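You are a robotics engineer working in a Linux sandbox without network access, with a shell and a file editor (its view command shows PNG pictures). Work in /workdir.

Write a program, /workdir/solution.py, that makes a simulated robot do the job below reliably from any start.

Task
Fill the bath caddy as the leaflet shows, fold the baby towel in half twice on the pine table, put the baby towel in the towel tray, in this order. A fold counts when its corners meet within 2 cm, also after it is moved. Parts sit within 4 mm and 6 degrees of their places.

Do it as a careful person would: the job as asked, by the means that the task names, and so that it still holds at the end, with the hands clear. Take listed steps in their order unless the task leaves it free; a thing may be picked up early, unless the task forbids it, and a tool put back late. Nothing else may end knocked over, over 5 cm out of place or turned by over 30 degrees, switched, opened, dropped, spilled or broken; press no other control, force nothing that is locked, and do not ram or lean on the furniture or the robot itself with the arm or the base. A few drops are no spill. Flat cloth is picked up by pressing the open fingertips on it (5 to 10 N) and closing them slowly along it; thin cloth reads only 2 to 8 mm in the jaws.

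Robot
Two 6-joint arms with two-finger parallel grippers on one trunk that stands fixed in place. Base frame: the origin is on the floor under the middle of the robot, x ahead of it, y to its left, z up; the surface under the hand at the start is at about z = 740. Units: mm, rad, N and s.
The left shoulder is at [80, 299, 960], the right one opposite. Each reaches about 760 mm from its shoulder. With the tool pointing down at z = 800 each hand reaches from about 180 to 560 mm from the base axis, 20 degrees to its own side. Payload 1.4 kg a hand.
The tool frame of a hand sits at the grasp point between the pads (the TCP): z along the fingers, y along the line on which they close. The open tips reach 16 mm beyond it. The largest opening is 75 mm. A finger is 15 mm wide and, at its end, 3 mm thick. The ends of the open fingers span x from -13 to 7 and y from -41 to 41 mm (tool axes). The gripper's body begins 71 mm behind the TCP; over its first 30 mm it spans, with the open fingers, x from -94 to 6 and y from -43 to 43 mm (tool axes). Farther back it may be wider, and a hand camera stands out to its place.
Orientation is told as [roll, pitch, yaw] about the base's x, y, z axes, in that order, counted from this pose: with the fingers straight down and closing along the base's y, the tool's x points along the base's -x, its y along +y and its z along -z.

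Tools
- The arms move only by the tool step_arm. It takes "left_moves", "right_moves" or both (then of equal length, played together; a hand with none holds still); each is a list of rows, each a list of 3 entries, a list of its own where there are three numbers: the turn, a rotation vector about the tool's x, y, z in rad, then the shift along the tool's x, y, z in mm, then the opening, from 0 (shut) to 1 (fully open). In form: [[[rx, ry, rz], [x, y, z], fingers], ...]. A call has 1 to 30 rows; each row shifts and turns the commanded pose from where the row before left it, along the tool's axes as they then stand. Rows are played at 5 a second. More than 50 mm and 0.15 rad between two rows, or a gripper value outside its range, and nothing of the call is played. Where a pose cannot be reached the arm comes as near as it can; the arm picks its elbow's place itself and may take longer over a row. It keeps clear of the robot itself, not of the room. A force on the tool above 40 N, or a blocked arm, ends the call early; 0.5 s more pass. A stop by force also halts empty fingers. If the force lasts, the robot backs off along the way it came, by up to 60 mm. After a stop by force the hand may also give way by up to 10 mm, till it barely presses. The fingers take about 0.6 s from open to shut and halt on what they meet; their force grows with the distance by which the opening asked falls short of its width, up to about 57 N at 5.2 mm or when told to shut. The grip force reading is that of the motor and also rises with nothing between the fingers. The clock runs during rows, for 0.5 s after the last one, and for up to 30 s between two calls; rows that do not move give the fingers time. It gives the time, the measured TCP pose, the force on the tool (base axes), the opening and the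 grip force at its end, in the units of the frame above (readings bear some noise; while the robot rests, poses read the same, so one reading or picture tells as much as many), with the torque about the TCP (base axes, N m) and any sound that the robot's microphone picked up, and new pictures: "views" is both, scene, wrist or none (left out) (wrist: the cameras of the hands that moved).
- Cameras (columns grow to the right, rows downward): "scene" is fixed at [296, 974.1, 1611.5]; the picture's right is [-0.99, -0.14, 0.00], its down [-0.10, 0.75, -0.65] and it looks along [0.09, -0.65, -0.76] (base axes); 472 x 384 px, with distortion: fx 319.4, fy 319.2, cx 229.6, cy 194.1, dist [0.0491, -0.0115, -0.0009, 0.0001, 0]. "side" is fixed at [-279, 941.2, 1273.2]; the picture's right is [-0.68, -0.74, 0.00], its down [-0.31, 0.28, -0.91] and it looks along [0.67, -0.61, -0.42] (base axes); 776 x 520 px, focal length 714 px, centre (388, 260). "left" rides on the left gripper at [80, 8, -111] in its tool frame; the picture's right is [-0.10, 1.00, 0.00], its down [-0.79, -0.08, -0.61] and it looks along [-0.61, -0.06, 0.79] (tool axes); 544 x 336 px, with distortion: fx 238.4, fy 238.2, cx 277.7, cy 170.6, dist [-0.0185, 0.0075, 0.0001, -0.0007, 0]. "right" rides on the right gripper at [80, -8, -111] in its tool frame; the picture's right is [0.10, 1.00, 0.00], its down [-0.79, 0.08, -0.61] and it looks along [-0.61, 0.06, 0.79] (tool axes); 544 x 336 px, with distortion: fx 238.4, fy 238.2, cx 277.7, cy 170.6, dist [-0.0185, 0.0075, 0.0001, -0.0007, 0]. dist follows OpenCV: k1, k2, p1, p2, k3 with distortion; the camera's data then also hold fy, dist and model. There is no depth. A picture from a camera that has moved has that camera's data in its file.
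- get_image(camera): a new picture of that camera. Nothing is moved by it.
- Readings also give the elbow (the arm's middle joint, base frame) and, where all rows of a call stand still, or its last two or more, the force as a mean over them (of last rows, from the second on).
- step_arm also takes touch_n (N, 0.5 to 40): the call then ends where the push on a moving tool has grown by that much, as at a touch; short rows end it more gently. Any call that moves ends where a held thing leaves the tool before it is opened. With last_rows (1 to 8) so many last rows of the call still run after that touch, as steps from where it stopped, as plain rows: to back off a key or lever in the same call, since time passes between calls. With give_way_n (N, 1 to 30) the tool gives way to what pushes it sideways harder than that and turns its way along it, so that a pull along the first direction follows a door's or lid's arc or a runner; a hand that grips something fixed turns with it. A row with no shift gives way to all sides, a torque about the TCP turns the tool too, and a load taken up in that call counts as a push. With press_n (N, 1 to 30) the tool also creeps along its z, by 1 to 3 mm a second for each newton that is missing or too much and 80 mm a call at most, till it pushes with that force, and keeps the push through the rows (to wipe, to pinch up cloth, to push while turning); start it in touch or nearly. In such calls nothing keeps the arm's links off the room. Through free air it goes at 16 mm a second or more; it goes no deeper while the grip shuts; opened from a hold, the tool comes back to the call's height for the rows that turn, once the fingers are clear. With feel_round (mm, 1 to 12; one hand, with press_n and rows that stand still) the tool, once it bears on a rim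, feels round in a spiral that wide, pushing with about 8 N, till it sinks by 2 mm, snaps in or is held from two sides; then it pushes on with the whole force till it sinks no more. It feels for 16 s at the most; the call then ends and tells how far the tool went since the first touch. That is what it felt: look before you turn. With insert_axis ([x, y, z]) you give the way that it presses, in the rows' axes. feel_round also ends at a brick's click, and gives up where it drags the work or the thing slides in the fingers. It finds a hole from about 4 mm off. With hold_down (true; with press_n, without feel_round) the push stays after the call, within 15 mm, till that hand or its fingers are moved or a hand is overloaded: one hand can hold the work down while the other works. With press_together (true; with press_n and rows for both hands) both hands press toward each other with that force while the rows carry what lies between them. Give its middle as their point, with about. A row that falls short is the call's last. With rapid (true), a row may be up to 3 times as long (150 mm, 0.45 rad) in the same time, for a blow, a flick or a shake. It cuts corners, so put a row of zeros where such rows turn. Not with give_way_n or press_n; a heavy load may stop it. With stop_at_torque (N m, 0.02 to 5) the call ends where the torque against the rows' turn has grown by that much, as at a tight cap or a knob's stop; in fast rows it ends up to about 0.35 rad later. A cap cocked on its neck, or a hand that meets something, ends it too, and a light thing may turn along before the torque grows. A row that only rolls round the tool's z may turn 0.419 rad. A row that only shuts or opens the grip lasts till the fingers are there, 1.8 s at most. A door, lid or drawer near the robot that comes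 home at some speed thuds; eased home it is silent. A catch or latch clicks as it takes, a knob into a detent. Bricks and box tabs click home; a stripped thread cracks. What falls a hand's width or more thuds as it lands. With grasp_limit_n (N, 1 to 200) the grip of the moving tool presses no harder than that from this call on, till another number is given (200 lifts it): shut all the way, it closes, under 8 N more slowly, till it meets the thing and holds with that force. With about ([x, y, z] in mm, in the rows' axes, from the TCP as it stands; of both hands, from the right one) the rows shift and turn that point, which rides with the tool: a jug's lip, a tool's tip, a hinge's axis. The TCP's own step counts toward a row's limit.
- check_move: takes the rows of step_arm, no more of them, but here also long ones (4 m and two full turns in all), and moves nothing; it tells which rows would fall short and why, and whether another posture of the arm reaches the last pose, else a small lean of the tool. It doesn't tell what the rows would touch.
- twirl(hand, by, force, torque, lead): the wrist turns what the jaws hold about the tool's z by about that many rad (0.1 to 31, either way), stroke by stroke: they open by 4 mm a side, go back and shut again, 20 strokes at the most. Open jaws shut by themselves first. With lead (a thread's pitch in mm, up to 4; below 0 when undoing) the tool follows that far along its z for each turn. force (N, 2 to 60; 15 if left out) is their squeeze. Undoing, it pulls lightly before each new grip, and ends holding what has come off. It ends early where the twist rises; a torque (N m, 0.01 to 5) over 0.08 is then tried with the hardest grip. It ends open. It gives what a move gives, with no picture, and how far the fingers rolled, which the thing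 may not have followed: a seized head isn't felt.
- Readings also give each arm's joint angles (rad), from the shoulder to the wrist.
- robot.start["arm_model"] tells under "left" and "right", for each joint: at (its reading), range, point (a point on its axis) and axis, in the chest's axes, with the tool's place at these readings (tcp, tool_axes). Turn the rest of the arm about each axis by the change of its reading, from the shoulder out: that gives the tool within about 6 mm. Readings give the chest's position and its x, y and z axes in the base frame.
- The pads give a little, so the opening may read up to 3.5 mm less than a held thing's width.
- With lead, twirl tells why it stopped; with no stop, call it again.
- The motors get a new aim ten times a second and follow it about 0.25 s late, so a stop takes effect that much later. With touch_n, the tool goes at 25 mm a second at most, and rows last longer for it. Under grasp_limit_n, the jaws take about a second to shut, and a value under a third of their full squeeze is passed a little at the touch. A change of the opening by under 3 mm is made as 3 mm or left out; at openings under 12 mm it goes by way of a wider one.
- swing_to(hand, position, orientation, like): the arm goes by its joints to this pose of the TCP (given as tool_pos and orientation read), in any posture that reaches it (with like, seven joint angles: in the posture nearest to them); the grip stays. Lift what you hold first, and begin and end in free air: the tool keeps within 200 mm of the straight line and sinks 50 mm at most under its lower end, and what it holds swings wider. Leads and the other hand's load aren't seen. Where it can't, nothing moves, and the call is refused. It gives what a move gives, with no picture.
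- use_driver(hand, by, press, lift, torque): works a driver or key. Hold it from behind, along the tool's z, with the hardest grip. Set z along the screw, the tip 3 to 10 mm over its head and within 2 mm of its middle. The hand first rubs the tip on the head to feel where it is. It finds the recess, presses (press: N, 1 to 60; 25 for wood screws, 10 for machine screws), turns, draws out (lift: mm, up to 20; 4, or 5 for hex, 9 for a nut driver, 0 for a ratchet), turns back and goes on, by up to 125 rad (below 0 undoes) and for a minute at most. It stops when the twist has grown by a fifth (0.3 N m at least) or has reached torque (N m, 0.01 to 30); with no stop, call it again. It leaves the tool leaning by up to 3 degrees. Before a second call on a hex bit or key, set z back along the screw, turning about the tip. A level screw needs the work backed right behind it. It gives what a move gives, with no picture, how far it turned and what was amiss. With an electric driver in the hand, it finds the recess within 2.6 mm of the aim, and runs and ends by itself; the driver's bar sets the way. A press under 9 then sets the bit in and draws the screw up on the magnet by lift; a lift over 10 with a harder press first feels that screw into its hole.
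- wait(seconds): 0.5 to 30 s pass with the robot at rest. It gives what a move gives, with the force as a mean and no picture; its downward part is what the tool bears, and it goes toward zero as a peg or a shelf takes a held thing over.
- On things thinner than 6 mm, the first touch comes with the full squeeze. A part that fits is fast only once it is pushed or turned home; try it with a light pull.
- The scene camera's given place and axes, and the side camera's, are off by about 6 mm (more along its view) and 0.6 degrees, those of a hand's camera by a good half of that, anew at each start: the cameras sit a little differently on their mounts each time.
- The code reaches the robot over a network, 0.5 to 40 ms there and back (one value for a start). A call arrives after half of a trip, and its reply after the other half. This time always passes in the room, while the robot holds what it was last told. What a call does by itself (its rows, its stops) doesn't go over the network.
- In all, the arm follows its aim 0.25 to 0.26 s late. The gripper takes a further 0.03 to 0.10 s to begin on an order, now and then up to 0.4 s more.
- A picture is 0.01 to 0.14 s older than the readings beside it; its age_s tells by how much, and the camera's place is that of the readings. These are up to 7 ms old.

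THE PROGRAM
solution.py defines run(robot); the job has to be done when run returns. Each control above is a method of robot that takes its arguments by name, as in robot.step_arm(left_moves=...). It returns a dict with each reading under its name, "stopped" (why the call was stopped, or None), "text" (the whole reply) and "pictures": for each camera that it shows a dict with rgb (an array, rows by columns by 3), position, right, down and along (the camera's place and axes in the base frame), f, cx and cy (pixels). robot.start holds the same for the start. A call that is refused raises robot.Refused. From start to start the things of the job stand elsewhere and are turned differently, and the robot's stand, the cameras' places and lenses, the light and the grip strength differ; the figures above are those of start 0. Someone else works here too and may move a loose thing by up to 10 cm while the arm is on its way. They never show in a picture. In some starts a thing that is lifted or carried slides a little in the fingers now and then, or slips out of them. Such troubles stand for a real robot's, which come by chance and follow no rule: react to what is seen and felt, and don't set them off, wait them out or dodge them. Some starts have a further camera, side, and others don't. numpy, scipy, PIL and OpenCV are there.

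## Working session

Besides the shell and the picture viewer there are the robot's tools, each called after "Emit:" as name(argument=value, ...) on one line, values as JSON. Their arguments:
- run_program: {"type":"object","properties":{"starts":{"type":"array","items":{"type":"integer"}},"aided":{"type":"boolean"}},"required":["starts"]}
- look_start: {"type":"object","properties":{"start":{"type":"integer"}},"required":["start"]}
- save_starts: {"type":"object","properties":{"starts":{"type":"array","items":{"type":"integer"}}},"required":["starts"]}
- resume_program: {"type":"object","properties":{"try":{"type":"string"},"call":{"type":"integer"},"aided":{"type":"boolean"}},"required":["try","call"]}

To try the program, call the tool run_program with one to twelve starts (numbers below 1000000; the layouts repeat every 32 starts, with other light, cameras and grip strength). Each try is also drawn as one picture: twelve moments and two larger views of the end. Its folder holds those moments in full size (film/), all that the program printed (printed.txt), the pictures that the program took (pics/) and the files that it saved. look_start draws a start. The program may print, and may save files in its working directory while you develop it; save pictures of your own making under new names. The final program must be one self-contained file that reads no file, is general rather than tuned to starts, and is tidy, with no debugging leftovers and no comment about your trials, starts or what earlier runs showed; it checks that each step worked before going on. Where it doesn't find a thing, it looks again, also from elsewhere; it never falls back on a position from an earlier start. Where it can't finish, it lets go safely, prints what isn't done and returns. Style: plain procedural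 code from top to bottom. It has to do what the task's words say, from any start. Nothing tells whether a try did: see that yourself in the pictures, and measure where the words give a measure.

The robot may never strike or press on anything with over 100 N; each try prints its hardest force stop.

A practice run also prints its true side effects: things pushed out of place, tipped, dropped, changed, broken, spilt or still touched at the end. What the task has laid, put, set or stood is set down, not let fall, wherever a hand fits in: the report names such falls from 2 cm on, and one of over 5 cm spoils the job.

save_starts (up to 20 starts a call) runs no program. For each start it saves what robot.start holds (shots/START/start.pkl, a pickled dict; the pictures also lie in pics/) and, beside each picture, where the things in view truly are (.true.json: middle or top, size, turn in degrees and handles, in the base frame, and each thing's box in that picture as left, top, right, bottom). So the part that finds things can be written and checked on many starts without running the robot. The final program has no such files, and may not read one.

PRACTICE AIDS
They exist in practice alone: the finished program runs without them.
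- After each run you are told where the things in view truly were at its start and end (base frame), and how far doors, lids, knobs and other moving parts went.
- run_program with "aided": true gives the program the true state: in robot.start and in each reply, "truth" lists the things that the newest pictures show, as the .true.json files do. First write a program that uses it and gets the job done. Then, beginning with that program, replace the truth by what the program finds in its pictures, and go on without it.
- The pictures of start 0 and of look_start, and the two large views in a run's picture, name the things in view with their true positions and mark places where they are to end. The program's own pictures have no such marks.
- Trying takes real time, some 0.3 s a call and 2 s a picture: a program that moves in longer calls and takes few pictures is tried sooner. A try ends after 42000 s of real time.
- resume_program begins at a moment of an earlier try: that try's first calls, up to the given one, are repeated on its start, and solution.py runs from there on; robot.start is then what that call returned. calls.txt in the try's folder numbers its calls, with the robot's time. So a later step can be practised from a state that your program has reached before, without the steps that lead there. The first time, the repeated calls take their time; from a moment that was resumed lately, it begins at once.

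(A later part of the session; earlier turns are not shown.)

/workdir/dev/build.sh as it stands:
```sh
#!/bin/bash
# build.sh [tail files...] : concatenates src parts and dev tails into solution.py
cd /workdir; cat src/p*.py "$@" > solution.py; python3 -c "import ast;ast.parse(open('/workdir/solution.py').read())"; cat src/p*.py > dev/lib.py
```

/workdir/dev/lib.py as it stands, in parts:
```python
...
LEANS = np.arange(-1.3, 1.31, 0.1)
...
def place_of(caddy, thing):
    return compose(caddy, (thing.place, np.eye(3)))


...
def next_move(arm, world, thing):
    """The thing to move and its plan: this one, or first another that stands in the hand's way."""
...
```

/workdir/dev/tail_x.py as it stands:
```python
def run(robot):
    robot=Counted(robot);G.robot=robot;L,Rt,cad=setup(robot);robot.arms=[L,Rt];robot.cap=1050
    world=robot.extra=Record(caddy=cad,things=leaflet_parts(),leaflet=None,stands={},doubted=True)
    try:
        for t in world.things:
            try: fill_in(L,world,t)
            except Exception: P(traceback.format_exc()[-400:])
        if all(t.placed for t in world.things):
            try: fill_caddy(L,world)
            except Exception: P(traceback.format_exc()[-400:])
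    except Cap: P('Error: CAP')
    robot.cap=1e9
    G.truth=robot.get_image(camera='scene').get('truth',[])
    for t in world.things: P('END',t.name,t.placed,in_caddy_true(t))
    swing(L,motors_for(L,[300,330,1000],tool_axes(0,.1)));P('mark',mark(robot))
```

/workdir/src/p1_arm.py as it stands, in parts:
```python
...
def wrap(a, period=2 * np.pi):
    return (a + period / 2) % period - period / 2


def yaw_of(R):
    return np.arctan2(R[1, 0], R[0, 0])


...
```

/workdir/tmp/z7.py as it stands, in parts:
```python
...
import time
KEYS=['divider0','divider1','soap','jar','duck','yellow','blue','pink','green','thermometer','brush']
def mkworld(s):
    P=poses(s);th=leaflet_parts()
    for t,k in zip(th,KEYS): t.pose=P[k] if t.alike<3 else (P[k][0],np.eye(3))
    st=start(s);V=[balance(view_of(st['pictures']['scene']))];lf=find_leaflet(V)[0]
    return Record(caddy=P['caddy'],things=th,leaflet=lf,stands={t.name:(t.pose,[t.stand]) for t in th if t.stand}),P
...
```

```bash
cd /workdir && dev/build.sh dev/common.py dev/spy.py dev/tail_x.py && cd tmp && (time python3 z7.py $(seq 0 15) > z7a.txt 2>&1 & time python3 z7.py $(seq 16 31) > z7b.txt 2>&1; wait) ; cat z7a.txt z7b.txt
```

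```text
5 7s bath  1 g1 l0.7 +2
6 7s bath  2 g1 l0.7 +2|hairb 10 g0 l-0.2 +2
7 7s soap 14 g0 l0.6 +11|duck 11 g0 l0.7 +2|bath  2 g1 l0.7 +2
8 12s body >340,350 0 g0 l0.2|soap>430,410 18 g0 l0.0|soap 10 g0 l0.8 +11|cream>430,410 23 g0 l1.0|bath  3 g1 l0.9 +2|shamp 4 g1 l1.1 +2
9 8s duck 11 g0 l-0.1 +2|hairb 10 g0 l-0.1 +2
10 7s cream>355,260 15 g0 l1.0|duck 12 g0 l0.4 +2|bath  3 g1 l1.0 +2
11 6s bath >370,725 1 g0 l0.4|soap 9 g0 l0.5 +2|duck 11 g0 l0.2 +2|bath  2 g1 l0.7 +2
12 6s bath  2 g1 l0.9 +2|hairb 12 g0 l-0.3 +2
13 24s duck>370,320 26 g1 l0.8
14 7s duck 8 g0 l-0.1 +2
15 10s body >520,530 0 g0 l0.4|soap>415,725 15 g1 l0.7|duck 14 g1 l-0.1 +2|bath  1 g1 l0.7 +2|hairb 9 g0 l0.0 +2
16 7s duck 12 g1 l-0.1 +2|shamp 4 g1 l1.1 +2
17 8s hairb 11 g0 l-0.2 +2
18 7s duck 12 g1 l0.0 +2|bath  4 g1 l1.2 +2
19 6s soap 12 g0 l0.8 +11|bath  2 g1 l0.9 +2
20 19s soap>445,545 13 g1 l0.7|duck>355,350 11 g0 l0.0
22 20s soap>340,530 15 g1 l0.6|duck>355,365 12 g0 l-0.1|hairb 22 g0 l-0.2 +2
23 14s shamp>415,260 1 g0 l0.5|soap>445,545 13 g1 l0.7|shamp>445,545 0 g0 l0.2|duck 12 g1 l0.0 +2
26 7s duck 12 g0 l-0.1 +2
27 7s duck 12 g1 l-0.1 +2
29 7s duck 13 g1 l0.0 +2
30 5s bath  5 g1 l1.2 +2
31 6s soap>340,260 14 g1 l0.6|duck 15 g1 l0.0 +2|bath  12 g1 l1.2 +2
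real	2m19.781s
user	2m18.026s
sys	0m0.712s

real	2m26.443s
user	4m42.643s
sys	0m1.439s
```

```bash
cd /workdir && cat dev/cloth.py | sed -n 1,226p
```

```text
def tip_of(R): return np.array([7.0 if R[2,0]<-0.03 else 1.0,0,16])
def least_lean(arm,pt,yaw,margin=0.1):
    for lean in np.arange(0,1.3,0.05):
        R=tool_axes(yaw,lean)
        if all(reaches(arm,pt+h*UP-R@tip_of(R),R,margin) for h in(-12,50)): return lean
def go(arms,poses,step=30,**o):
    n=max(len(line(a,tool_pose(a),ps,step)) for a,ps in zip(arms,poses))
    return follow(*[(a,line(a,tool_pose(a),ps,step,count=n)) for a,ps in zip(arms,poses)],**o)
def fingers(arms,w,rows=1,**o):
    return play([(a,[a.command]*(rows+1),list(np.r_[np.linspace(min(a.grip,max(a.width,w)/75),w/75,rows+1)[1:],w/75].clip(0,1))) for a in arms],**o)
def snap(robot,tag=''):
    t=TR(robot,'side')['baby towel'];P(mark(robot),tag,np.array(t['own_corners']).ravel(),t['top_z'],t.get('lies_open'),{k:v for k,v in t.items() if k not in('name','centre','corners','own_corners','top_z','lies_open','box')});return np.array(t['own_corners'],float)
def pinch(arms,pts,Rs,opening=40,depth=14,rows=16):
    ps=[pt-R@tip_of(R) for pt,R in zip(pts,Rs)]
    for a in arms: a.grip=opening/75
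    go(arms,[(p+50*UP,R) for p,R in zip(ps,Rs)])
    go(arms,[(p+8*UP,R) for p,R in zip(ps,Rs)],step=10,learn=.6)
    P('miss',[miss(a,p+8*UP,R) for a,p,R in zip(arms,ps,Rs)])
    follow(*[(a,line(a,(p+8*UP,R),(p-depth*UP-0.8*depth*R[:,2]*[1,1,0],R),5,count=5)) for a,p,R in zip(arms,ps,Rs)],learn=0,rest=2)
    P('pressed',[miss(a,p,R) for a,p,R in zip(arms,ps,Rs)])
    snap(arms[0].robot,'pressed')
    try: fingers(arms,0,rows)
    except Trouble as e:
        P('STOP',e,[a.width for a in arms]);fingers(arms,0,1)
    P('width',[a.width for a in arms],[miss(a,p,R) for a,p,R in zip(arms,ps,Rs)])
    return ps
def carry(arms,paths,**o):
    return follow(*[(a,[motors_for(a,pt-R@TIPC,R) for pt,R in path]) for a,path in zip(arms,paths)],learn=0,**o)
TIPC=np.array([1,0,12.])
def frame_of(c):
    ey=c[0]-c[1];ey[2]=0;ey/=np.linalg.norm(ey);ex=np.cross(ey,UP);o=(c[0]+c[1])/2;o[2]=740;return o,ex,ey,np.arctan2(ex[1],ex[0])
def report(c):
    o,ex,ey,yaw=frame_of(c);P('   L',(c[3]-c[0])@np.array([ex,ey,UP]).T,'R',(c[2]-c[1])@np.array([ex,ey,UP]).T)
def tips(arms): return [tool_pose(a)[0]+tool_pose(a)[1]@TIPC for a in arms]
def lean_of(a): return np.arcsin(np.clip(-tool_pose(a)[1][2,0],-1,1))
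def dense(knots,step=18):
    knots=np.array(knots,float);out=[]
    for a,b in zip(knots,knots[1:]):
        n=int(np.linalg.norm((b-a)[:2])/step)+1;out+=[a+(b-a)*(k+1)/n for k in range(n)]
    return np.array(out)
def shift(arms,d,n,grips=None,**o):
    tr=[]
    for a,di in zip(arms,d if np.ndim(d)>1 else [d]*len(arms)):
        p,R=tool_pose(a);cm,_=with_leads(a,line(a,(p,R),(p+di,R),1,count=n));tr.append((a,cm,[a.grip]*n if grips is None else list(np.array(grips)/75)))
    return play(tr,**o)

def axes_for(a,pt,yaw,toward,least=0.0,margin=.08):
    for l in np.arange(least,1.3,.02):
        R=rot_z(toward)@rot_y(-l)@tool_axes(yaw-toward)
        if reaches(a,pt-R@TIPC,R,margin): return R
    raise Trouble('no lean')
def pinch1(a,pt,R,opening,depth,steps,limit=None):
    p=pt-R@tip_of(R);a.grip=opening/75;stops=0
    move(a,p+40*UP,R);move(a,p+8*UP,R,12*UP,within=1.5,tries=2)
    def press(): follow((a,line(a,(p+3*UP,R),(p-depth*UP,R),5,count=3)),learn=0,rest=1)
    press();z=miss(a,p,R)
    o={} if limit is None else dict(grasp_limit_n=limit)
    for w in steps:
        try: play([(a,[a.command],[w/75])],**o)
        except Trouble as e:
            stops+=1;a.grip=w/75;press()
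    if limit: play([(a,[a.command]*2,[0,0])],grasp_limit_n=200)
    return p,stops,z,miss(a,p,R)
def edge_grip(arms,pts,Rs,opening=36,depth=9,steps=(0,0)):
    ps=[pt-R@tip_of(R) for pt,R in zip(pts,Rs)]
    for a in arms: a.grip=opening/75
    go(arms,[(p+50*UP,R) for p,R in zip(ps,Rs)])
    go(arms,[(p+10*UP,R) for p,R in zip(ps,Rs)],step=10,learn=.6)
    def press(): follow(*[(a,line(a,(p+5*UP,R),(p-depth*(UP+.3*rot_z(heading(a,p))[:,0]),R),5,count=3)) for a,p,R in zip(arms,ps,Rs)],learn=0,rest=1)
    press();z=[miss(a,p,R) for a,p,R in zip(arms,ps,Rs)]
    for w in steps:
        try: play([(a,[a.command],[w/75]) for a in arms])
        except Trouble as e:
            P('STOP',w,e)
    P('grip',z,[a.width for a in arms],[miss(a,p,R) for a,p,R in zip(arms,ps,Rs)])

def fold1(robot,L,Rt,side=25,far=452):
    c=snap(robot,'start');arms=[L,Rt];o,ex,ey,yaw=frame_of(c);S=(1,-1)
    pts=[c[0]+6*ex-19*ey,c[1]+6*ex+19*ey]
    for p in pts:p[2]=743
    def ax(s,yaw,scoop): return rot_z(yaw)@rot_y(-scoop)@tool_axes(-s*np.pi/2,.06)
    Rs=[ax(s,yaw,.1) for s in S]
    go(arms,[(p+200*UP+[0,s*40,0],R) for p,R,s in zip(pts,Rs,S)])
    edge_grip(arms,pts,Rs);c2=snap(robot,'pinched')
    def seg(K,tag):
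        paths=[[],[]]
        for u,h,v,y in dense(K):
            for a,s,path in zip(arms,S,paths):
                pt=np.array([u,0,740+h])+[0,v,0]+rot_z(y)[:,1]*s*109
                for l in np.arange(0,1.2,.02):
                    R=ax(s,y,l)
                    if reaches(a,pt-R@TIPC,R,.08): break
                path.append((pt,R))
        carry(arms,paths);c=snap(robot,tag);P([(a.width,t-p[-1][0],p[-1][1][:,2]*100) for a,t,p in zip(arms,tips(arms),paths)]);return c
    m=np.mean(tips(arms),0);v=o[1]+side
    c=seg([[m[0],8,m[1],yaw],[m[0]-5,20,v,0],[215,25,v,0],[215,150,v,0]],'slid')
    o,ex,ey,y=frame_of(c[::-1])
    f=lambda u,h:[(o+u*ex)[0],h,(o+u*ex)[1],y]
    seg([[215,150,v,0],f(-169,158),f(-50,46),f(-12,24)],'end')
    fingers(arms,24,1);shift(arms,30*UP,3);shift(arms,[100*UP-[70,0,0],100*UP-[70,50,0]],4)
    swing(L,motors_for(L,[300,330,1000],tool_axes(0,.1)));c=snap(robot,'up');report(c[::-1]);return c
def fold2(robot,A,inset=60,tilt=.3,inner=24,peak=122,slide=90):
    c=snap(robot,'start2');o,ex,ey,yaw=frame_of(c[::-1])
    R=rot_z(yaw)@rot_x(tilt)@tool_axes(0,0)
    pt=o-inset*ex+(-130+inner-18)*ey+4*UP
    swing(A,motors_for(A,pt+170*UP,R))
    edge_grip([A],[pt],[R]);c=snap(robot,'grip2')
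    def seg2(K,tag):
        path=[]
        for v,h in dense(K):
            p=o-inset*ex+v*ey+h*UP;path.append((p,axes_for(A,p,yaw,heading(A,p),0.05)))
        carry([A],[path]);c=snap(robot,tag);P(A.width,tips([A])[0]-path[-1][0],path[-1][1][:,2]*100);return c
    c=seg2([[-122,12],[-122,40],[-slide-15,peak-5]],'slid2')
    vf=((c[0]+c[3])/2-o)@ey;P(vf)
    seg2([[-slide-15,peak-5],[vf-130,peak]],'top2')
    seg2([[vf-130,peak],[vf-45,50],[vf-12,34]],'end2')
    fingers([A],26,1);shift([A],30*UP,3);shift([A],120*UP+[-40,-150,0],4);c=snap(robot,'up');P((c-c[3])@np.array([ex,ey,UP]).T)

def fold2b(robot,A,K,inset=82,tilt=.3,inner=26,snaps=()):
    c=snap(robot,'start2');o,ex,ey,yaw=frame_of(c[::-1])
    R=rot_z(yaw)@rot_x(tilt)@tool_axes(0,0)
    pt=o-inset*ex+(-130+inner-18)*ey+4*UP
    swing(A,motors_for(A,pt+170*UP,R))
    edge_grip([A],[pt],[R]);c=snap(robot,'grip2')
    lay2(robot,A,(o,ex,ey,yaw),K,inset)
def lay2(robot,A,F,K,inset):
    o,ex,ey,yaw=F
    for k in range(len(K)-1):
        path=[]
        for v,h,roll in dense(K[k:k+2]):
            p=o-inset*ex+v*ey+h*UP
            for l in np.arange(0,1.3,.02):
                hd=heading(A,p);R=rot_z(hd)@rot_y(-l)@rot_z(yaw-hd)@rot_x(roll)@tool_axes(0,0)
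                if reaches(A,p-R@TIPC,R,.08): break
            path.append((p,R))
        carry([A],[path]);c=snap(robot,'k%d'%k);P(A.width,tips([A])[0]-path[-1][0],path[-1][1][:,2]*100)
    fingers([A],26,1);shift([A],30*UP,3);shift([A],120*UP+[-40,-150,0],4);c=snap(robot,'up');P((c-c[3])@np.array([ex,ey,UP]).T)

def pairmax(c): return max(np.linalg.norm((a-b)[:2]) for a in c for b in c)
def to_tray(robot,A,inner=28,tilt=.3,opening=50,depth=9,lay=None):
    T=TR(robot,'side');t=T['baby towel'];P(t);tray=TR(robot,'scene')['towel tray']
    c=np.array(t['own_corners'],float);box=np.array(t['corners'],float)
    yaw=0.0;ex,ey=rot_z(yaw)[:,0],rot_z(yaw)[:,1]
    ymin=np.sort(box[:,1])[:2].mean();xm=box[:,0].mean()
    pt=np.array([xm,ymin+inner-opening/2,744.])
    for l in np.arange(0,1.3,.02):
        hd=heading(A,pt);R=rot_z(hd)@rot_y(-l)@rot_z(yaw-hd)@rot_x(max(tilt-l*np.sin(hd-yaw),0))@tool_axes(0,0)
        if reaches(A,pt-R@TIPC,R,.1) and reaches(A,pt+170*UP,R,.05): break
    P('lean',l,R[:,2]*100);tilt=max(tilt-l*np.sin(hd-yaw),0)
    swing(A,motors_for(A,pt+170*UP,R))
    edge_grip([A],[pt],[R],opening=opening,depth=depth);c=snap(robot,'grip3');P(pairmax(c))
    def way(K,o,yaw,tag):
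        path=[]
        for v,h,roll in dense(K):
            p=o+v*rot_z(yaw)[:,1]+h*UP
            for l in np.arange(0,1.3,.02):
                hd=heading(A,p);R=rot_z(hd)@rot_y(-l)@rot_z(yaw-hd)@rot_x(roll)@tool_axes(0,0)
                if reaches(A,p-R@TIPC,R,.08): break
            path.append((p,R))
        carry([A],[path]);c=snap(robot,tag);P(A.width,pairmax(c))
    o=np.array([xm,ymin,740.])
    way([[5,10,tilt],[40,80,0]],o,yaw,'l1');way([[40,80,0],[70,200,0]],o,yaw,'l2')
    ty=np.radians(tray['yaw']+90);o2=np.array(tray['top'],float)
    R=tool_axes(ty,0);move(A,o2+rot_z(ty)@[0,35,200],R);c=snap(robot,'over');P(pairmax(c))
    K=lay or [[35,200,0],[35,135,0],[-20,80,0],[-62,26,0]]
    for k in range(len(K)-1): way(K[k:k+2],o2,ty,'d%d'%k)
    fingers([A],A.width+22,1);shift([A],40*UP,3);shift([A],120*UP+[-40,-150,0],4);c=snap(robot,'up');P(pairmax(c),(np.array(TR(robot,'side')['baby towel']['corners'])-o2)@rot_z(ty))

def lean_axes(A,p,yaw,inward,tilt,high=0):
    """closing along inward (unit xy), tips tilted at least tilt toward it"""
    for l in np.arange(0,1.3,.02):
        hd=heading(A,p);h=rot_z(hd)[:,0];extra=max(tilt-l*(h@inward),0)
        R=rot(l*np.cross(h,UP)+extra*np.cross(inward,UP))@tool_axes(yaw,0)
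        if reaches(A,p-R@TIPC,R,.08) and reaches(A,p+high*UP,R,.05): return R
    raise Trouble('lean')
def to_tray2(robot,A,edge='right',off=0,inner=28,tilt=.3,opening=50,depth=9,up=None,lay=None):
    T=TR(robot,'side');t=T['baby towel'];tray=TR(robot,'scene')['towel tray']
    c=np.array(t['own_corners'],float);box=np.array(t['corners'],float)
    if edge=='right':
        o=np.array([box[:,0].mean()+off,np.sort(box[:,1])[:2].mean(),740.]);a=np.pi/2;ln=130
    else:
        o=np.array([np.sort(box[:,0])[:2].mean(),box[:,1].mean()+off,740.]);a=0;ln=165
    yaw=0 if edge=='right' else np.pi/2
    e=rot_z(a)[:,0]
    pt=o+(inner-opening/2)*e+4*UP;R=lean_axes(A,pt,yaw,e,tilt,170);P(R[:,2]*100)
    swing(A,motors_for(A,pt+170*UP,R))
    edge_grip([A],[pt],[R],opening=opening,depth=depth);c=snap(robot,'grip3');P(pairmax(c))
    def way(K,o,turn,tag):
        path=[];e=rot_z(a+turn)[:,0]
        for v,h,roll in dense(K):
            p=o+v*e+h*UP;path.append((p,lean_axes(A,p,yaw+turn,e,roll)))
        carry([A],[path]);c=snap(robot,tag);P(A.width,pairmax(c))
    way([[5,10,tilt],[40,80,0]],o,0,'l1');way([[40,80,0],[70,ln+70,0]],o,0,'l2')
    ty=np.radians(tray['yaw']+90);o2=np.array(tray['top'],float)+rot_z(ty)@([off,0,0] if edge=='right' else [0,off,0])
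    e=rot_z(a+ty)[:,0];s=ln/2-20
    move(A,o2+s*e+(ln+70)*UP,tool_axes(yaw+ty,0));c=snap(robot,'over');P(pairmax(c))
    K=[[s,ln+70,0],[s,ln+5,0],[-10,ln*.6,0],[-ln/2+14,26,0]]
    for k in range(len(K)-1): way(K[k:k+2],o2,ty,'d%d'%k)
    fingers([A],A.width+22,1);shift([A],40*UP,3);shift([A],120*UP+[-40,-150,0],4);c=snap(robot,'up');P(pairmax(c),(np.array(TR(robot,'side')['baby towel']['corners'])-tray['top'])@rot_z(ty))

def lay_tray(robot,A,off,K):
    tray=TR(robot,'scene')['towel tray'];ty=np.radians(tray['yaw']+90);o2=np.array(tray['top'],float)+rot_z(ty)@[off,0,0];e=rot_z(ty)[:,1]
    def ps(v,h,roll): p=o2+v*e+h*UP;return p,lean_axes(A,p,ty,e,roll)
    p,R=ps(*K[0]);swing(A,motors_for(A,p-R@TIPC,R));c=snap(robot,'over')
    for k in range(len(K)-1):
        carry([A],[[ps(*x) for x in dense(K[k:k+2])]]);c=snap(robot,'d%d'%k);P(A.width,pairmax(c))
    fingers([A],A.width+22,1);shift([A],40*UP,3);shift([A],120*UP+[-40,-150,0],4);c=snap(robot,'up');P(pairmax(c),(np.array(TR(robot,'side')['baby towel']['corners'])-tray['top'])@rot_z(ty))

def rel(c,yaw=0): return ((c[[0,1,2]]-c[3])@rot_z(yaw))[:,:2].ravel()
def drag_tray(robot,A,inner=28,tilt=.3,opening=50,depth=9,h=48):
    t=TR(robot,'side')['baby towel'];tray=TR(robot,'scene')['towel tray']
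    box=np.array(t['corners'],float);P(rel(np.array(t['own_corners'])))
    o=np.array([box[:,0].mean(),np.sort(box[:,1])[:2].mean(),740.]);e=np.array([0,1.,0])
    pt=o+(inner-opening/2)*e+4*UP;R=lean_axes(A,pt,0,e,tilt,170)
    swing(A,motors_for(A,pt+170*UP,R))
    edge_grip([A],[pt],[R],opening=opening,depth=depth);c=snap(robot,'grip3');P(rel(c))
    ty=np.radians(tray['yaw']+90);o2=np.array(tray['top'],float);o2[2]=740
    W=lambda v,h,roll:[*(o2+v*rot_z(ty)[:,1])[:2],h,ty,roll]
    K=[[*o[:2],8,0,tilt],[o[0],o[1]-15,18,0,tilt],W(135,25,tilt),W(100,h,tilt),W(30,h,tilt),W(-25,h-5,tilt),W(-62,22,.2)]
    for k in range(len(K)-1):
        path=[]
        for x,y,hh,yaw,roll in dense(K[k:k+2]):
            p=np.array([x,y,740+hh]);path.append((p,lean_axes(A,p,yaw,rot_z(yaw)[:,1],roll)))
        carry([A],[path]);c=snap(robot,'d%d'%k);P(A.width,rel(c,yaw),pairmax(c))
    fingers([A],A.width+22,1);shift([A],40*UP,3);shift([A],120*UP+[-40,-150,0],4);c=snap(robot,'up');P(rel(c,ty),pairmax(c),(np.array(TR(robot,'side')['baby towel']['corners'])-tray['top'])@rot_z(ty))
```

```bash
cd /workdir/tmp && sed -i "s/'green','thermometer','brush'\]/'green','brush','thermometer']/" z7.py && cat > z7c.py <<'E'
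from z7 import *
for s in map(int,sys.argv[1:]):
    w,P=mkworld(s);o=[];t0=time.time()
    for t in w.things[:9]: t.pose=place_of(w.caddy,t);t.placed=True
    for t in w.things[9:]:
        for n in range(4):
            try: m,pl=next_move(arm,w,t)
            except Trouble: o.append(t.name[:5]+' NONE');break
            g=pl.grasp;rel=np.degrees(wrap(yaw_of(pl.goal[1])-yaw_of(w.caddy[1])))
            o.append('%s %.0f g%d l%.1f%s'%(m.name[:5],pl.cost,g.key[0],LEANS[g.key[2]],' y%.0f'%rel if t.alike==1 else ''))
            m.pose=pl.goal
            if t.alike>1 or abs(rel)<1:break
        t.pose=place_of(w.caddy,t);t.placed=True
    print(s,'|'.join(o),flush=True)
E
(python3 z7c.py $(seq 0 15) > z7a.txt 2>&1 & python3 z7c.py $(seq 16 31) > z7b.txt 2>&1; wait) ; cat z7a.txt z7b.txt
```

```text
0 hairb 0 g0 l0.1 y0|therm 0 g0 l0.4
1 hairb 0 g0 l0.2 y0|therm 1 g0 l0.4
2 hairb 0 g0 l0.0 y0|therm 0 g0 l0.1
3 hairb 0 g0 l0.3 y0|therm 1 g0 l0.5
4 hairb 0 g0 l0.2 y0|therm 1 g0 l0.4
5 hairb 0 g0 l0.0 y0|therm 0 g0 l0.2
6 hairb 10 g0 l-0.2 y90|hairb 1 g0 l0.5 y0|therm 0 g0 l0.1
7 hairb 0 g0 l0.0 y0|therm 0 g0 l0.1
8 hairb 0 g0 l0.3 y0|therm 1 g0 l0.5
9 hairb 10 g0 l-0.1 y90|hairb 1 g0 l0.4 y0|therm 0 g0 l0.0
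10 hairb 0 g0 l0.1 y0|therm 0 g0 l0.3
11 hairb 1 g0 l0.5 y0|therm 3 g0 l0.6
12 hairb 12 g0 l-0.3 y90|hairb 2 g0 l0.5 y0|therm 0 g0 l0.1
13 hairb 0 g0 l0.2 y0|therm 0 g0 l0.4
14 hairb 0 g0 l0.0 y0|therm 0 g0 l0.1
15 hairb 9 g0 l0.0 y-60|hairb 0 g0 l0.1 y0|therm 0 g0 l0.0
16 hairb 0 g0 l0.0 y0|therm 0 g0 l0.1
17 hairb 11 g0 l-0.2 y-60|hairb 1 g0 l0.5 y0|therm 0 g0 l0.1
18 hairb 9 g0 l-0.3 y-60|hairb 0 g0 l0.0 y0|therm 0 g0 l0.1
19 hairb 0 g0 l0.3 y0|therm 1 g0 l0.5
20 hairb 1 g0 l0.5 y0|therm 2 g0 l0.5
21 hairb 1 g0 l-0.2 y0|therm 0 g0 l0.1
22 hairb 16 g0 l-0.3 y90|hairb 5 g0 l0.5 y0|therm 0 g0 l0.2
23 hairb 0 g0 l0.0 y0|therm 0 g0 l0.1
24 hairb 0 g0 l0.1 y0|therm 0 g0 l0.2
25 hairb 0 g0 l0.0 y0|therm 0 g0 l0.1
26 hairb 0 g0 l0.0 y0|therm 0 g0 l0.1
27 hairb 0 g0 l0.0 y0|therm 0 g0 l0.1
28 hairb 0 g0 l0.0 y0|therm 0 g0 l0.1
29 hairb 0 g0 l0.0 y0|therm 0 g0 l0.1
30 hairb 0 g0 l0.3 y0|therm 1 g0 l0.5
31 hairb 0 g0 l0.1 y0|therm 0 g0 l0.3
```

Emit:
run_program(starts=[8,11,12,23,6,15,22,13], aided=true)

```text
start 8: the program ran to its end; ended at 1315 s after 796 calls; force stops 0; side effects: none; picture: runs/051_start8/film.png
truly, at the start (base frame, mm): bath caddy middle [609.0, 425.0, 760.0], turned -110.0 degrees; bath foam bottle middle [429.0, 813.0, 802.0], turned -140.0 degrees; shampoo bottle middle [636.0, 680.0, 799.0], turned -35.0 degrees; body milk bottle middle [454.0, 548.0, 794.0], turned 171.0 degrees; massage oil bottle middle [529.0, 692.0, 789.0], turned -123.0 degrees; caddy divider middle [377.0, 646.0, 769.0], turned -93.0 degrees; caddy divider middle [374.0, 594.0, 769.0], turned -93.0 degrees; baby soap middle [436.0, 396.0, 752.0], turned -131.0 degrees; cream jar middle [512.0, 810.0, 763.0], turned 98.0 degrees; little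 duck middle [370.0, 494.0, 764.0], turned 167.0 degrees; baby hairbrush middle [387.0, 281.0, 805.0], turned -73.0 degrees; bath thermometer middle [446.0, 302.0, 797.0], turned -73.0 degrees; baby towel middle [490.0, 90.0, 745.0], its own corners [[313.0, 207.0, 743.0], [332.0, -51.0, 743.0], [665.0, -5.0, 743.0], [651.0, 220.0, 743.0]], 96% lying open; pine table top [695.0, 250.0, 740.0], turned -90.0 degrees; towel tray top [477.0, -176.0, 744.0], turned -101.0 degrees; slotted block middle [376.0, 620.0, 750.0], turned -93.0 degrees
truly, at the end (base frame, mm): bath caddy middle [608.0, 425.0, 760.0], turned -110.0 degrees; bath foam bottle middle [680.0, 505.0, 808.0], turned 177.0 degrees; shampoo bottle middle [661.0, 453.0, 805.0], turned -83.0 degrees; body milk bottle middle [642.0, 399.0, 800.0], turned 124.0 degrees; massage oil bottle middle [625.0, 348.0, 795.0], turned -166.0 degrees; caddy divider middle [575.0, 415.0, 769.0], turned -110.0 degrees; caddy divider middle [598.0, 486.0, 769.0], turned -110.0 degrees; baby soap middle [612.0, 515.0, 758.0], turned -112.0 degrees; cream jar middle [587.0, 449.0, 769.0], turned 81.0 degrees; little duck middle [564.0, 379.0, 770.0], turned -109.0 degrees; baby hairbrush middle [535.0, 325.0, 806.0], turned -110.0 degrees; bath thermometer middle [602.0, 303.0, 798.0], turned -73.0 degrees; baby towel middle [490.0, 90.0, 745.0], its own corners [[313.0, 207.0, 743.0], [332.0, -51.0, 743.0], [665.0, -5.0, 743.0], [651.0, 220.0, 743.0]], 96% lying open; pine table top [695.0, 250.0, 740.0], turned -90.0 degrees; towel tray top [477.0, -176.0, 744.0], turned -101.0 degrees; brush block middle [417.0, 291.0, 756.0], turned -72.0 degrees

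start 11: the program ran to its end; ended at 1765 s after 1053 calls; force stops 0; side effects: none; picture: runs/051_start11/film.png
truly, at the start (base frame, mm): bath caddy middle [606.0, 350.0, 760.0], turned -90.0 degrees; bath foam bottle middle [449.0, 554.0, 802.0], turned 113.0 degrees; shampoo bottle middle [614.0, 670.0, 799.0], turned -124.0 degrees; body milk bottle middle [303.0, 633.0, 794.0], turned 131.0 degrees; massage oil bottle middle [478.0, 221.0, 789.0], turned -81.0 degrees; caddy divider middle [321.0, 496.0, 769.0], turned -61.0 degrees; caddy divider middle [346.0, 451.0, 769.0], turned -61.0 degrees; baby soap middle [550.0, 559.0, 752.0], turned 12.0 degrees; cream jar middle [345.0, 342.0, 763.0], turned -174.0 degrees; little duck middle [487.0, 451.0, 764.0], turned 87.0 degrees; baby hairbrush middle [330.0, 195.0, 805.0], turned -91.0 degrees; bath thermometer middle [392.0, 197.0, 797.0], turned -91.0 degrees; baby towel middle [428.0, 9.0, 745.0], its own corners [[259.0, 138.0, 743.0], [260.0, -122.0, 743.0], [596.0, -98.0, 743.0], [597.0, 128.0, 743.0]], 94% lying open; pine table top [645.0, 150.0, 740.0], turned -90.0 degrees; towel tray top [526.0, -322.0, 744.0], turned -116.0 degrees; slotted block middle [333.0, 474.0, 750.0], turned -61.0 degrees
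truly, at the end (base frame, mm): bath caddy middle [606.0, 350.0, 760.0], turned -90.0 degrees; bath foam bottle middle [646.0, 451.0, 808.0], turned 108.0 degrees; shampoo bottle middle [613.0, 664.0, 799.0], turned -114.0 degrees; body milk bottle middle [303.0, 633.0, 794.0], turned 131.0 degrees; massage oil bottle middle [478.0, 221.0, 789.0], turned -81.0 degrees; caddy divider middle [576.0, 328.0, 769.0], turned -90.0 degrees; caddy divider middle [576.0, 404.0, 769.0], turned -89.0 degrees; baby soap middle [574.0, 443.0, 758.0], turned -89.0 degrees; cream jar middle [577.0, 365.0, 769.0], turned 40.0 degrees; little duck middle [578.0, 293.0, 770.0], turned -86.0 degrees; baby hairbrush middle [330.0, 195.0, 805.0], turned -91.0 degrees; bath thermometer middle [392.0, 197.0, 797.0], turned -91.0 degrees; baby towel middle [428.0, 9.0, 745.0], its own corners [[259.0, 138.0, 743.0], [260.0, -122.0, 743.0], [596.0, -98.0, 743.0], [597.0, 128.0, 743.0]], 94% lying open; pine table top [645.0, 150.0, 740.0], turned -90.0 degrees; towel tray top [526.0, -322.0, 744.0], turned -116.0 degrees; brush block middle [361.0, 197.0, 756.0], turned -91.0 degrees
While moving the soap: a pose is out of reach
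While getting clear: a pose is out of reach
While moving the soap: the hand did not get to its goal
While moving the soap: the hand did not get to its goal
While moving the cream jar: it did not go into its place
While moving the bath foam bottle: the hand did not get to its goal

start 12: the program ran to its end; ended at 926 s after 600 calls; force stops 0; side effects: none; picture: runs/051_start12/film.png
truly, at the start (base frame, mm): bath caddy middle [484.0, 403.0, 760.0], turned 88.0 degrees; bath foam bottle middle [523.0, 753.0, 802.0], turned 4.0 degrees; shampoo bottle middle [447.0, 830.0, 799.0], turned -149.0 degrees; body milk bottle middle [346.0, 830.0, 794.0], turned 177.0 degrees; massage oil bottle middle [540.0, 575.0, 789.0], turned -28.0 degrees; caddy divider middle [381.0, 669.0, 769.0], turned -87.0 degrees; caddy divider middle [384.0, 618.0, 769.0], turned -87.0 degrees; baby soap middle [271.0, 674.0, 752.0], turned -137.0 degrees; cream jar middle [339.0, 517.0, 763.0], turned 33.0 degrees; little duck middle [244.0, 572.0, 764.0], turned 155.0 degrees; baby hairbrush middle [219.0, 346.0, 805.0], turned -121.0 degrees; bath thermometer middle [274.0, 317.0, 797.0], turned -121.0 degrees; baby towel middle [360.0, 100.0, 745.0], its own corners [[191.0, 228.0, 743.0], [193.0, -31.0, 743.0], [529.0, -6.0, 743.0], [529.0, 219.0, 743.0]], 97% lying open; pine table top [545.0, 250.0, 740.0], turned -90.0 degrees; towel tray top [343.0, -177.0, 744.0], turned -110.0 degrees; brush block middle [247.0, 333.0, 756.0], turned -121.0 degrees
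truly, at the end (base frame, mm): bath caddy middle [484.0, 403.0, 760.0], turned 88.0 degrees; bath foam bottle middle [439.0, 303.0, 808.0], turned -29.0 degrees; shampoo bottle middle [444.0, 358.0, 805.0], turned 123.0 degrees; body milk bottle middle [445.0, 415.0, 800.0], turned 69.0 degrees; massage oil bottle middle [448.0, 472.0, 795.0], turned -48.0 degrees; caddy divider middle [513.0, 423.0, 769.0], turned -92.0 degrees; caddy divider middle [510.0, 347.0, 769.0], turned -92.0 degrees; baby soap middle [507.0, 308.0, 758.0], turned 88.0 degrees; cream jar middle [513.0, 385.0, 769.0], turned 61.0 degrees; little duck middle [517.0, 462.0, 770.0], turned 88.0 degrees; baby hairbrush middle [523.0, 521.0, 806.0], turned 91.0 degrees; bath thermometer middle [451.0, 518.0, 798.0], turned -63.0 degrees; baby towel middle [360.0, 100.0, 745.0], its own corners [[191.0, 228.0, 743.0], [193.0, -31.0, 743.0], [529.0, -6.0, 743.0], [529.0, 219.0, 743.0]], 97% lying open; pine table top [545.0, 250.0, 740.0], turned -90.0 degrees; towel tray top [343.0, -177.0, 744.0], turned -110.0 degrees; brush block middle [255.0, 331.0, 756.0], turned -121.0 degrees

start 23: the program ran to its end; ended at 1452 s after 983 calls; force stops 0; side effects: none; picture: runs/051_start23/film.png
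truly, at the start (base frame, mm): bath caddy middle [455.0, 316.0, 760.0], turned -90.0 degrees; bath foam bottle middle [570.0, 516.0, 802.0], turned -163.0 degrees; shampoo bottle middle [450.0, 691.0, 799.0], turned 79.0 degrees; body milk bottle middle [580.0, 331.0, 794.0], turned -60.0 degrees; massage oil bottle middle [331.0, 490.0, 789.0], turned 166.0 degrees; caddy divider middle [337.0, 619.0, 769.0], turned -100.0 degrees; caddy divider middle [328.0, 567.0, 769.0], turned -100.0 degrees; baby soap middle [528.0, 684.0, 752.0], turned 104.0 degrees; cream jar middle [269.0, 473.0, 763.0], turned 78.0 degrees; little duck middle [331.0, 347.0, 764.0], turned 6.0 degrees; baby hairbrush middle [253.0, 220.0, 805.0], turned -89.0 degrees; bath thermometer middle [315.0, 224.0, 797.0], turned -89.0 degrees; baby towel middle [449.0, 55.0, 745.0], its own corners [[274.0, 176.0, 743.0], [288.0, -83.0, 743.0], [622.0, -42.0, 743.0], [612.0, 183.0, 743.0]], 96% lying open; pine table top [595.0, 200.0, 740.0], turned -90.0 degrees; towel tray top [462.0, -248.0, 744.0], turned -109.0 degrees; slotted block middle [333.0, 593.0, 750.0], turned -100.0 degrees
truly, at the end (base frame, mm): bath caddy middle [455.0, 316.0, 760.0], turned -90.0 degrees; bath foam bottle middle [496.0, 418.0, 808.0], turned -172.0 degrees; shampoo bottle middle [496.0, 361.0, 805.0], turned -20.0 degrees; body milk bottle middle [495.0, 306.0, 800.0], turned 14.0 degrees; massage oil bottle middle [496.0, 248.0, 795.0], turned 92.0 degrees; caddy divider middle [425.0, 371.0, 769.0], turned -90.0 degrees; caddy divider middle [425.0, 295.0, 769.0], turned -90.0 degrees; baby soap middle [426.0, 410.0, 758.0], turned 90.0 degrees; cream jar middle [425.0, 333.0, 769.0], turned 148.0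 degrees; little duck middle [425.0, 255.0, 770.0], turned -89.0 degrees; baby hairbrush middle [420.0, 197.0, 806.0], turned -90.0 degrees; bath thermometer middle [492.0, 199.0, 798.0], turned -101.0 degrees; baby towel middle [449.0, 55.0, 745.0], its own corners [[274.0, 176.0, 743.0], [288.0, -83.0, 743.0], [622.0, -42.0, 743.0], [612.0, 183.0, 743.0]], 96% lying open; pine table top [595.0, 200.0, 740.0], turned -90.0 degrees; towel tray top [462.0, -248.0, 744.0], turned -109.0 degrees; brush block middle [294.0, 221.0, 756.0], turned -86.0 degrees
While moving the first divider: it did not go into its place
While moving the shampoo bottle: stopped in row 5 (left hand): the held thing left the tool; the commanded pose is now the measured one

start 6: the program ran to its end; ended at 972 s after 621 calls; force stops 0; side effects: none; picture: runs/051_start6/film.png
truly, at the start (base frame, mm): bath caddy middle [474.0, 358.0, 760.0], turned 83.0 degrees; bath foam bottle middle [594.0, 589.0, 802.0], turned 166.0 degrees; shampoo bottle middle [546.0, 655.0, 799.0], turned 29.0 degrees; body milk bottle middle [494.0, 732.0, 794.0], turned -86.0 degrees; massage oil bottle middle [499.0, 593.0, 789.0], turned 119.0 degrees; caddy divider middle [320.0, 660.0, 769.0], turned -79.0 degrees; caddy divider middle [329.0, 609.0, 769.0], turned -79.0 degrees; baby soap middle [233.0, 658.0, 752.0], turned -117.0 degrees; cream jar middle [298.0, 346.0, 763.0], turned 42.0 degrees; little duck middle [308.0, 445.0, 764.0], turned -141.0 degrees; baby hairbrush middle [270.0, 245.0, 805.0], turned -118.0 degrees; bath thermometer middle [326.0, 218.0, 797.0], turned -118.0 degrees; baby towel middle [410.0, 50.0, 745.0], its own corners [[241.0, 178.0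, 743.0], [243.0, -81.0, 743.0], [579.0, -56.0, 743.0], [579.0, 169.0, 743.0]], 97% lying open; pine table top [595.0, 200.0, 740.0], turned -90.0 degrees; towel tray top [469.0, -255.0, 744.0], turned -92.0 degrees; brush block middle [298.0, 232.0, 756.0], turned -118.0 degrees
truly, at the end (base frame, mm): bath caddy middle [474.0, 358.0, 760.0], turned 83.0 degrees; bath foam bottle middle [422.0, 261.0, 808.0], turned 120.0 degrees; shampoo bottle middle [430.0, 317.0, 805.0], turned -65.0 degrees; body milk bottle middle [435.0, 374.0, 800.0], turned -174.0 degrees; massage oil bottle middle [442.0, 430.0, 795.0], turned 159.0 degrees; caddy divider middle [506.0, 376.0, 769.0], turned -96.0 degrees; caddy divider middle [496.0, 300.0, 769.0], turned -97.0 degrees; baby soap middle [493.0, 263.0, 758.0], turned 83.0 degrees; cream jar middle [501.0, 339.0, 769.0], turned 110.0 degrees; little duck middle [511.0, 415.0, 770.0], turned 84.0 degrees; baby hairbrush middle [521.0, 471.0, 806.0], turned 85.0 degrees; bath thermometer middle [451.0, 478.0, 798.0], turned -35.0 degrees; baby towel middle [410.0, 50.0, 745.0], its own corners [[241.0, 178.0, 743.0], [243.0, -81.0, 743.0], [579.0, -56.0, 743.0], [579.0, 169.0, 743.0]], 97% lying open; pine table top [595.0, 200.0, 740.0], turned -90.0 degrees; towel tray top [469.0, -255.0, 744.0], turned -92.0 degrees; brush block middle [304.0, 229.0, 756.0], turned -117.0 degrees

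start 15: the program ran to its end; ended at 985 s after 638 calls; force stops 0; side effects: none; picture: runs/051_start15/film.png
truly, at the start (base frame, mm): bath caddy middle [432.0, 366.0, 760.0], turned 100.0 degrees; bath foam bottle middle [578.0, 606.0, 802.0], turned 145.0 degrees; shampoo bottle middle [360.0, 625.0, 799.0], turned 96.0 degrees; body milk bottle middle [386.0, 683.0, 794.0], turned -97.0 degrees; massage oil bottle middle [491.0, 627.0, 789.0], turned 46.0 degrees; caddy divider middle [278.0, 672.0, 769.0], turned -91.0 degrees; caddy divider middle [278.0, 620.0, 769.0], turned -91.0 degrees; baby soap middle [467.0, 737.0, 752.0], turned 118.0 degrees; cream jar middle [238.0, 376.0, 763.0], turned -82.0 degrees; little duck middle [207.0, 449.0, 764.0], turned -124.0 degrees; baby hairbrush middle [233.0, 216.0, 805.0], turned -66.0 degrees; bath thermometer middle [289.0, 243.0, 797.0], turned -66.0 degrees; baby towel middle [360.0, 50.0, 745.0], its own corners [[191.0, 178.0, 743.0], [193.0, -81.0, 743.0], [529.0, -56.0, 743.0], [529.0, 169.0, 743.0]], 97% lying open; pine table top [545.0, 200.0, 740.0], turned -90.0 degrees; towel tray top [398.0, -196.0, 744.0], turned -84.0 degrees; brush block middle [261.0, 231.0, 756.0], turned -66.0 degrees
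truly, at the end (base frame, mm): bath caddy middle [432.0, 366.0, 760.0], turned 100.0 degrees; bath foam bottle middle [410.0, 259.0, 808.0], turned 104.0 degrees; shampoo bottle middle [401.0, 316.0, 805.0], turned 104.0 degrees; body milk bottle middle [389.0, 371.0, 800.0], turned -57.0 degrees; massage oil bottle middle [380.0, 425.0, 795.0], turned 9.0 degrees; caddy divider middle [457.0, 392.0, 769.0], turned -79.0 degrees; caddy divider middle [471.0, 317.0, 769.0], turned -79.0 degrees; baby soap middle [477.0, 281.0, 758.0], turned -79.0 degrees; cream jar middle [464.0, 356.0, 769.0], turned 121.0 degrees; little duck middle [451.0, 431.0, 770.0], turned 100.0 degrees; baby hairbrush middle [445.0, 491.0, 806.0], turned 100.0 degrees; bath thermometer middle [374.0, 471.0, 798.0], turned 37.0 degrees; baby towel middle [360.0, 50.0, 745.0], its own corners [[191.0, 178.0, 743.0], [193.0, -81.0, 743.0], [529.0, -56.0, 743.0], [529.0, 169.0, 743.0]], 97% lying open; pine table top [545.0, 200.0, 740.0], turned -90.0 degrees; towel tray top [398.0, -196.0, 744.0], turned -84.0 degrees; brush block middle [269.0, 230.0, 756.0], turned -64.0 degrees

start 22: the program ran to its end; ended at 1050 s after 674 calls; force stops 0; side effects: none; picture: runs/051_start22/film.png
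truly, at the start (base frame, mm): bath caddy middle [507.0, 388.0, 760.0], turned 91.0 degrees; bath foam bottle middle [266.0, 440.0, 802.0], turned -114.0 degrees; shampoo bottle middle [411.0, 593.0, 799.0], turned 131.0 degrees; body milk bottle middle [392.0, 801.0, 794.0], turned 27.0 degrees; massage oil bottle middle [511.0, 730.0, 789.0], turned -43.0 degrees; caddy divider middle [294.0, 664.0, 769.0], turned -83.0 degrees; caddy divider middle [301.0, 612.0, 769.0], turned -83.0 degrees; baby soap middle [515.0, 666.0, 752.0], turned 168.0 degrees; cream jar middle [385.0, 432.0, 763.0], turned 147.0 degrees; little duck middle [294.0, 357.0, 764.0], turned -178.0 degrees; baby hairbrush middle [317.0, 267.0, 805.0], turned -99.0 degrees; bath thermometer middle [379.0, 259.0, 797.0], turned -99.0 degrees; baby towel middle [444.0, 97.0, 745.0], its own corners [[274.0, 225.0, 743.0], [277.0, -34.0, 743.0], [613.0, -9.0, 743.0], [613.0, 217.0, 743.0]], 95% lying open; pine table top [595.0, 250.0, 740.0], turned -90.0 degrees; towel tray top [518.0, -165.0, 744.0], turned -69.0 degrees; slotted block middle [297.0, 638.0, 750.0], turned -83.0 degrees
truly, at the end (base frame, mm): bath caddy middle [507.0, 388.0, 760.0], turned 91.0 degrees; bath foam bottle middle [469.0, 287.0, 808.0], turned -148.0 degrees; shampoo bottle middle [468.0, 344.0, 805.0], turned 146.0 degrees; body milk bottle middle [467.0, 399.0, 800.0], turned -83.0 degrees; massage oil bottle middle [467.0, 455.0, 795.0], turned -90.0 degrees; caddy divider middle [536.0, 409.0, 769.0], turned -89.0 degrees; caddy divider middle [536.0, 334.0, 769.0], turned -89.0 degrees; baby soap middle [535.0, 294.0, 758.0], turned 91.0 degrees; cream jar middle [536.0, 373.0, 769.0], turned 177.0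 degrees; little duck middle [536.0, 449.0, 770.0], turned 90.0 degrees; baby hairbrush middle [540.0, 508.0, 806.0], turned 90.0 degrees; bath thermometer middle [469.0, 505.0, 798.0], turned -52.0 degrees; baby towel middle [444.0, 97.0, 745.0], its own corners [[274.0, 225.0, 743.0], [277.0, -34.0, 743.0], [613.0, -9.0, 743.0], [613.0, 217.0, 743.0]], 95% lying open; pine table top [595.0, 250.0, 740.0], turned -90.0 degrees; towel tray top [518.0, -165.0, 744.0], turned -69.0 degrees; brush block middle [354.0, 263.0, 756.0], turned -99.0 degrees

start 13: the program ran to its end; ended at 996 s after 626 calls; force stops 0; side effects: none; picture: runs/051_start13/film.png
truly, at the start (base frame, mm): bath caddy middle [523.0, 329.0, 760.0], turned -89.0 degrees; bath foam bottle middle [334.0, 729.0, 802.0], turned 113.0 degrees; shampoo bottle middle [331.0, 396.0, 799.0], turned 178.0 degrees; body milk bottle middle [492.0, 525.0, 794.0], turned -52.0 degrees; massage oil bottle middle [508.0, 679.0, 789.0], turned 55.0 degrees; caddy divider middle [405.0, 575.0, 769.0], turned -114.0 degrees; caddy divider middle [383.0, 528.0, 769.0], turned -114.0 degrees; baby soap middle [250.0, 404.0, 752.0], turned -63.0 degrees; cream jar middle [346.0, 315.0, 763.0], turned 126.0 degrees; little duck middle [618.0, 634.0, 764.0], turned 151.0 degrees; baby hairbrush middle [309.0, 217.0, 805.0], turned -78.0 degrees; bath thermometer middle [369.0, 233.0, 797.0], turned -78.0 degrees; baby towel middle [425.0, 51.0, 745.0], its own corners [[259.0, 183.0, 743.0], [255.0, -76.0, 743.0], [591.0, -59.0, 743.0], [597.0, 167.0, 743.0]], 95% lying open; pine table top [595.0, 200.0, 740.0], turned -90.0 degrees; towel tray top [503.0, -244.0, 744.0], turned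 -106.0 degrees; slotted block middle [394.0, 552.0, 750.0], turned -114.0 degrees
truly, at the end (base frame, mm): bath caddy middle [523.0, 329.0, 760.0], turned -89.0 degrees; bath foam bottle middle [562.0, 432.0, 808.0], turned 63.0 degrees; shampoo bottle middle [561.0, 376.0, 805.0], turned -163.0 degrees; body milk bottle middle [564.0, 318.0, 800.0], turned -129.0 degrees; massage oil bottle middle [564.0, 262.0, 795.0], turned 59.0 degrees; caddy divider middle [493.0, 307.0, 769.0], turned 91.0 degrees; caddy divider middle [492.0, 384.0, 769.0], turned -89.0 degrees; baby soap middle [491.0, 422.0, 758.0], turned -90.0 degrees; cream jar middle [493.0, 345.0, 769.0], turned -142.0 degrees; little duck middle [496.0, 272.0, 770.0], turned -87.0 degrees; baby hairbrush middle [491.0, 210.0, 806.0], turned -89.0 degrees; bath thermometer middle [562.0, 214.0, 798.0], turned -60.0 degrees; baby towel middle [425.0, 51.0, 745.0], its own corners [[259.0, 183.0, 743.0], [255.0, -76.0, 743.0], [591.0, -59.0, 743.0], [597.0, 167.0, 743.0]], 95% lying open; pine table top [595.0, 200.0, 740.0], turned -90.0 degrees; towel tray top [503.0, -244.0, 744.0], turned -106.0 degrees; brush block middle [344.0, 225.0, 756.0], turned -75.0 degrees
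```

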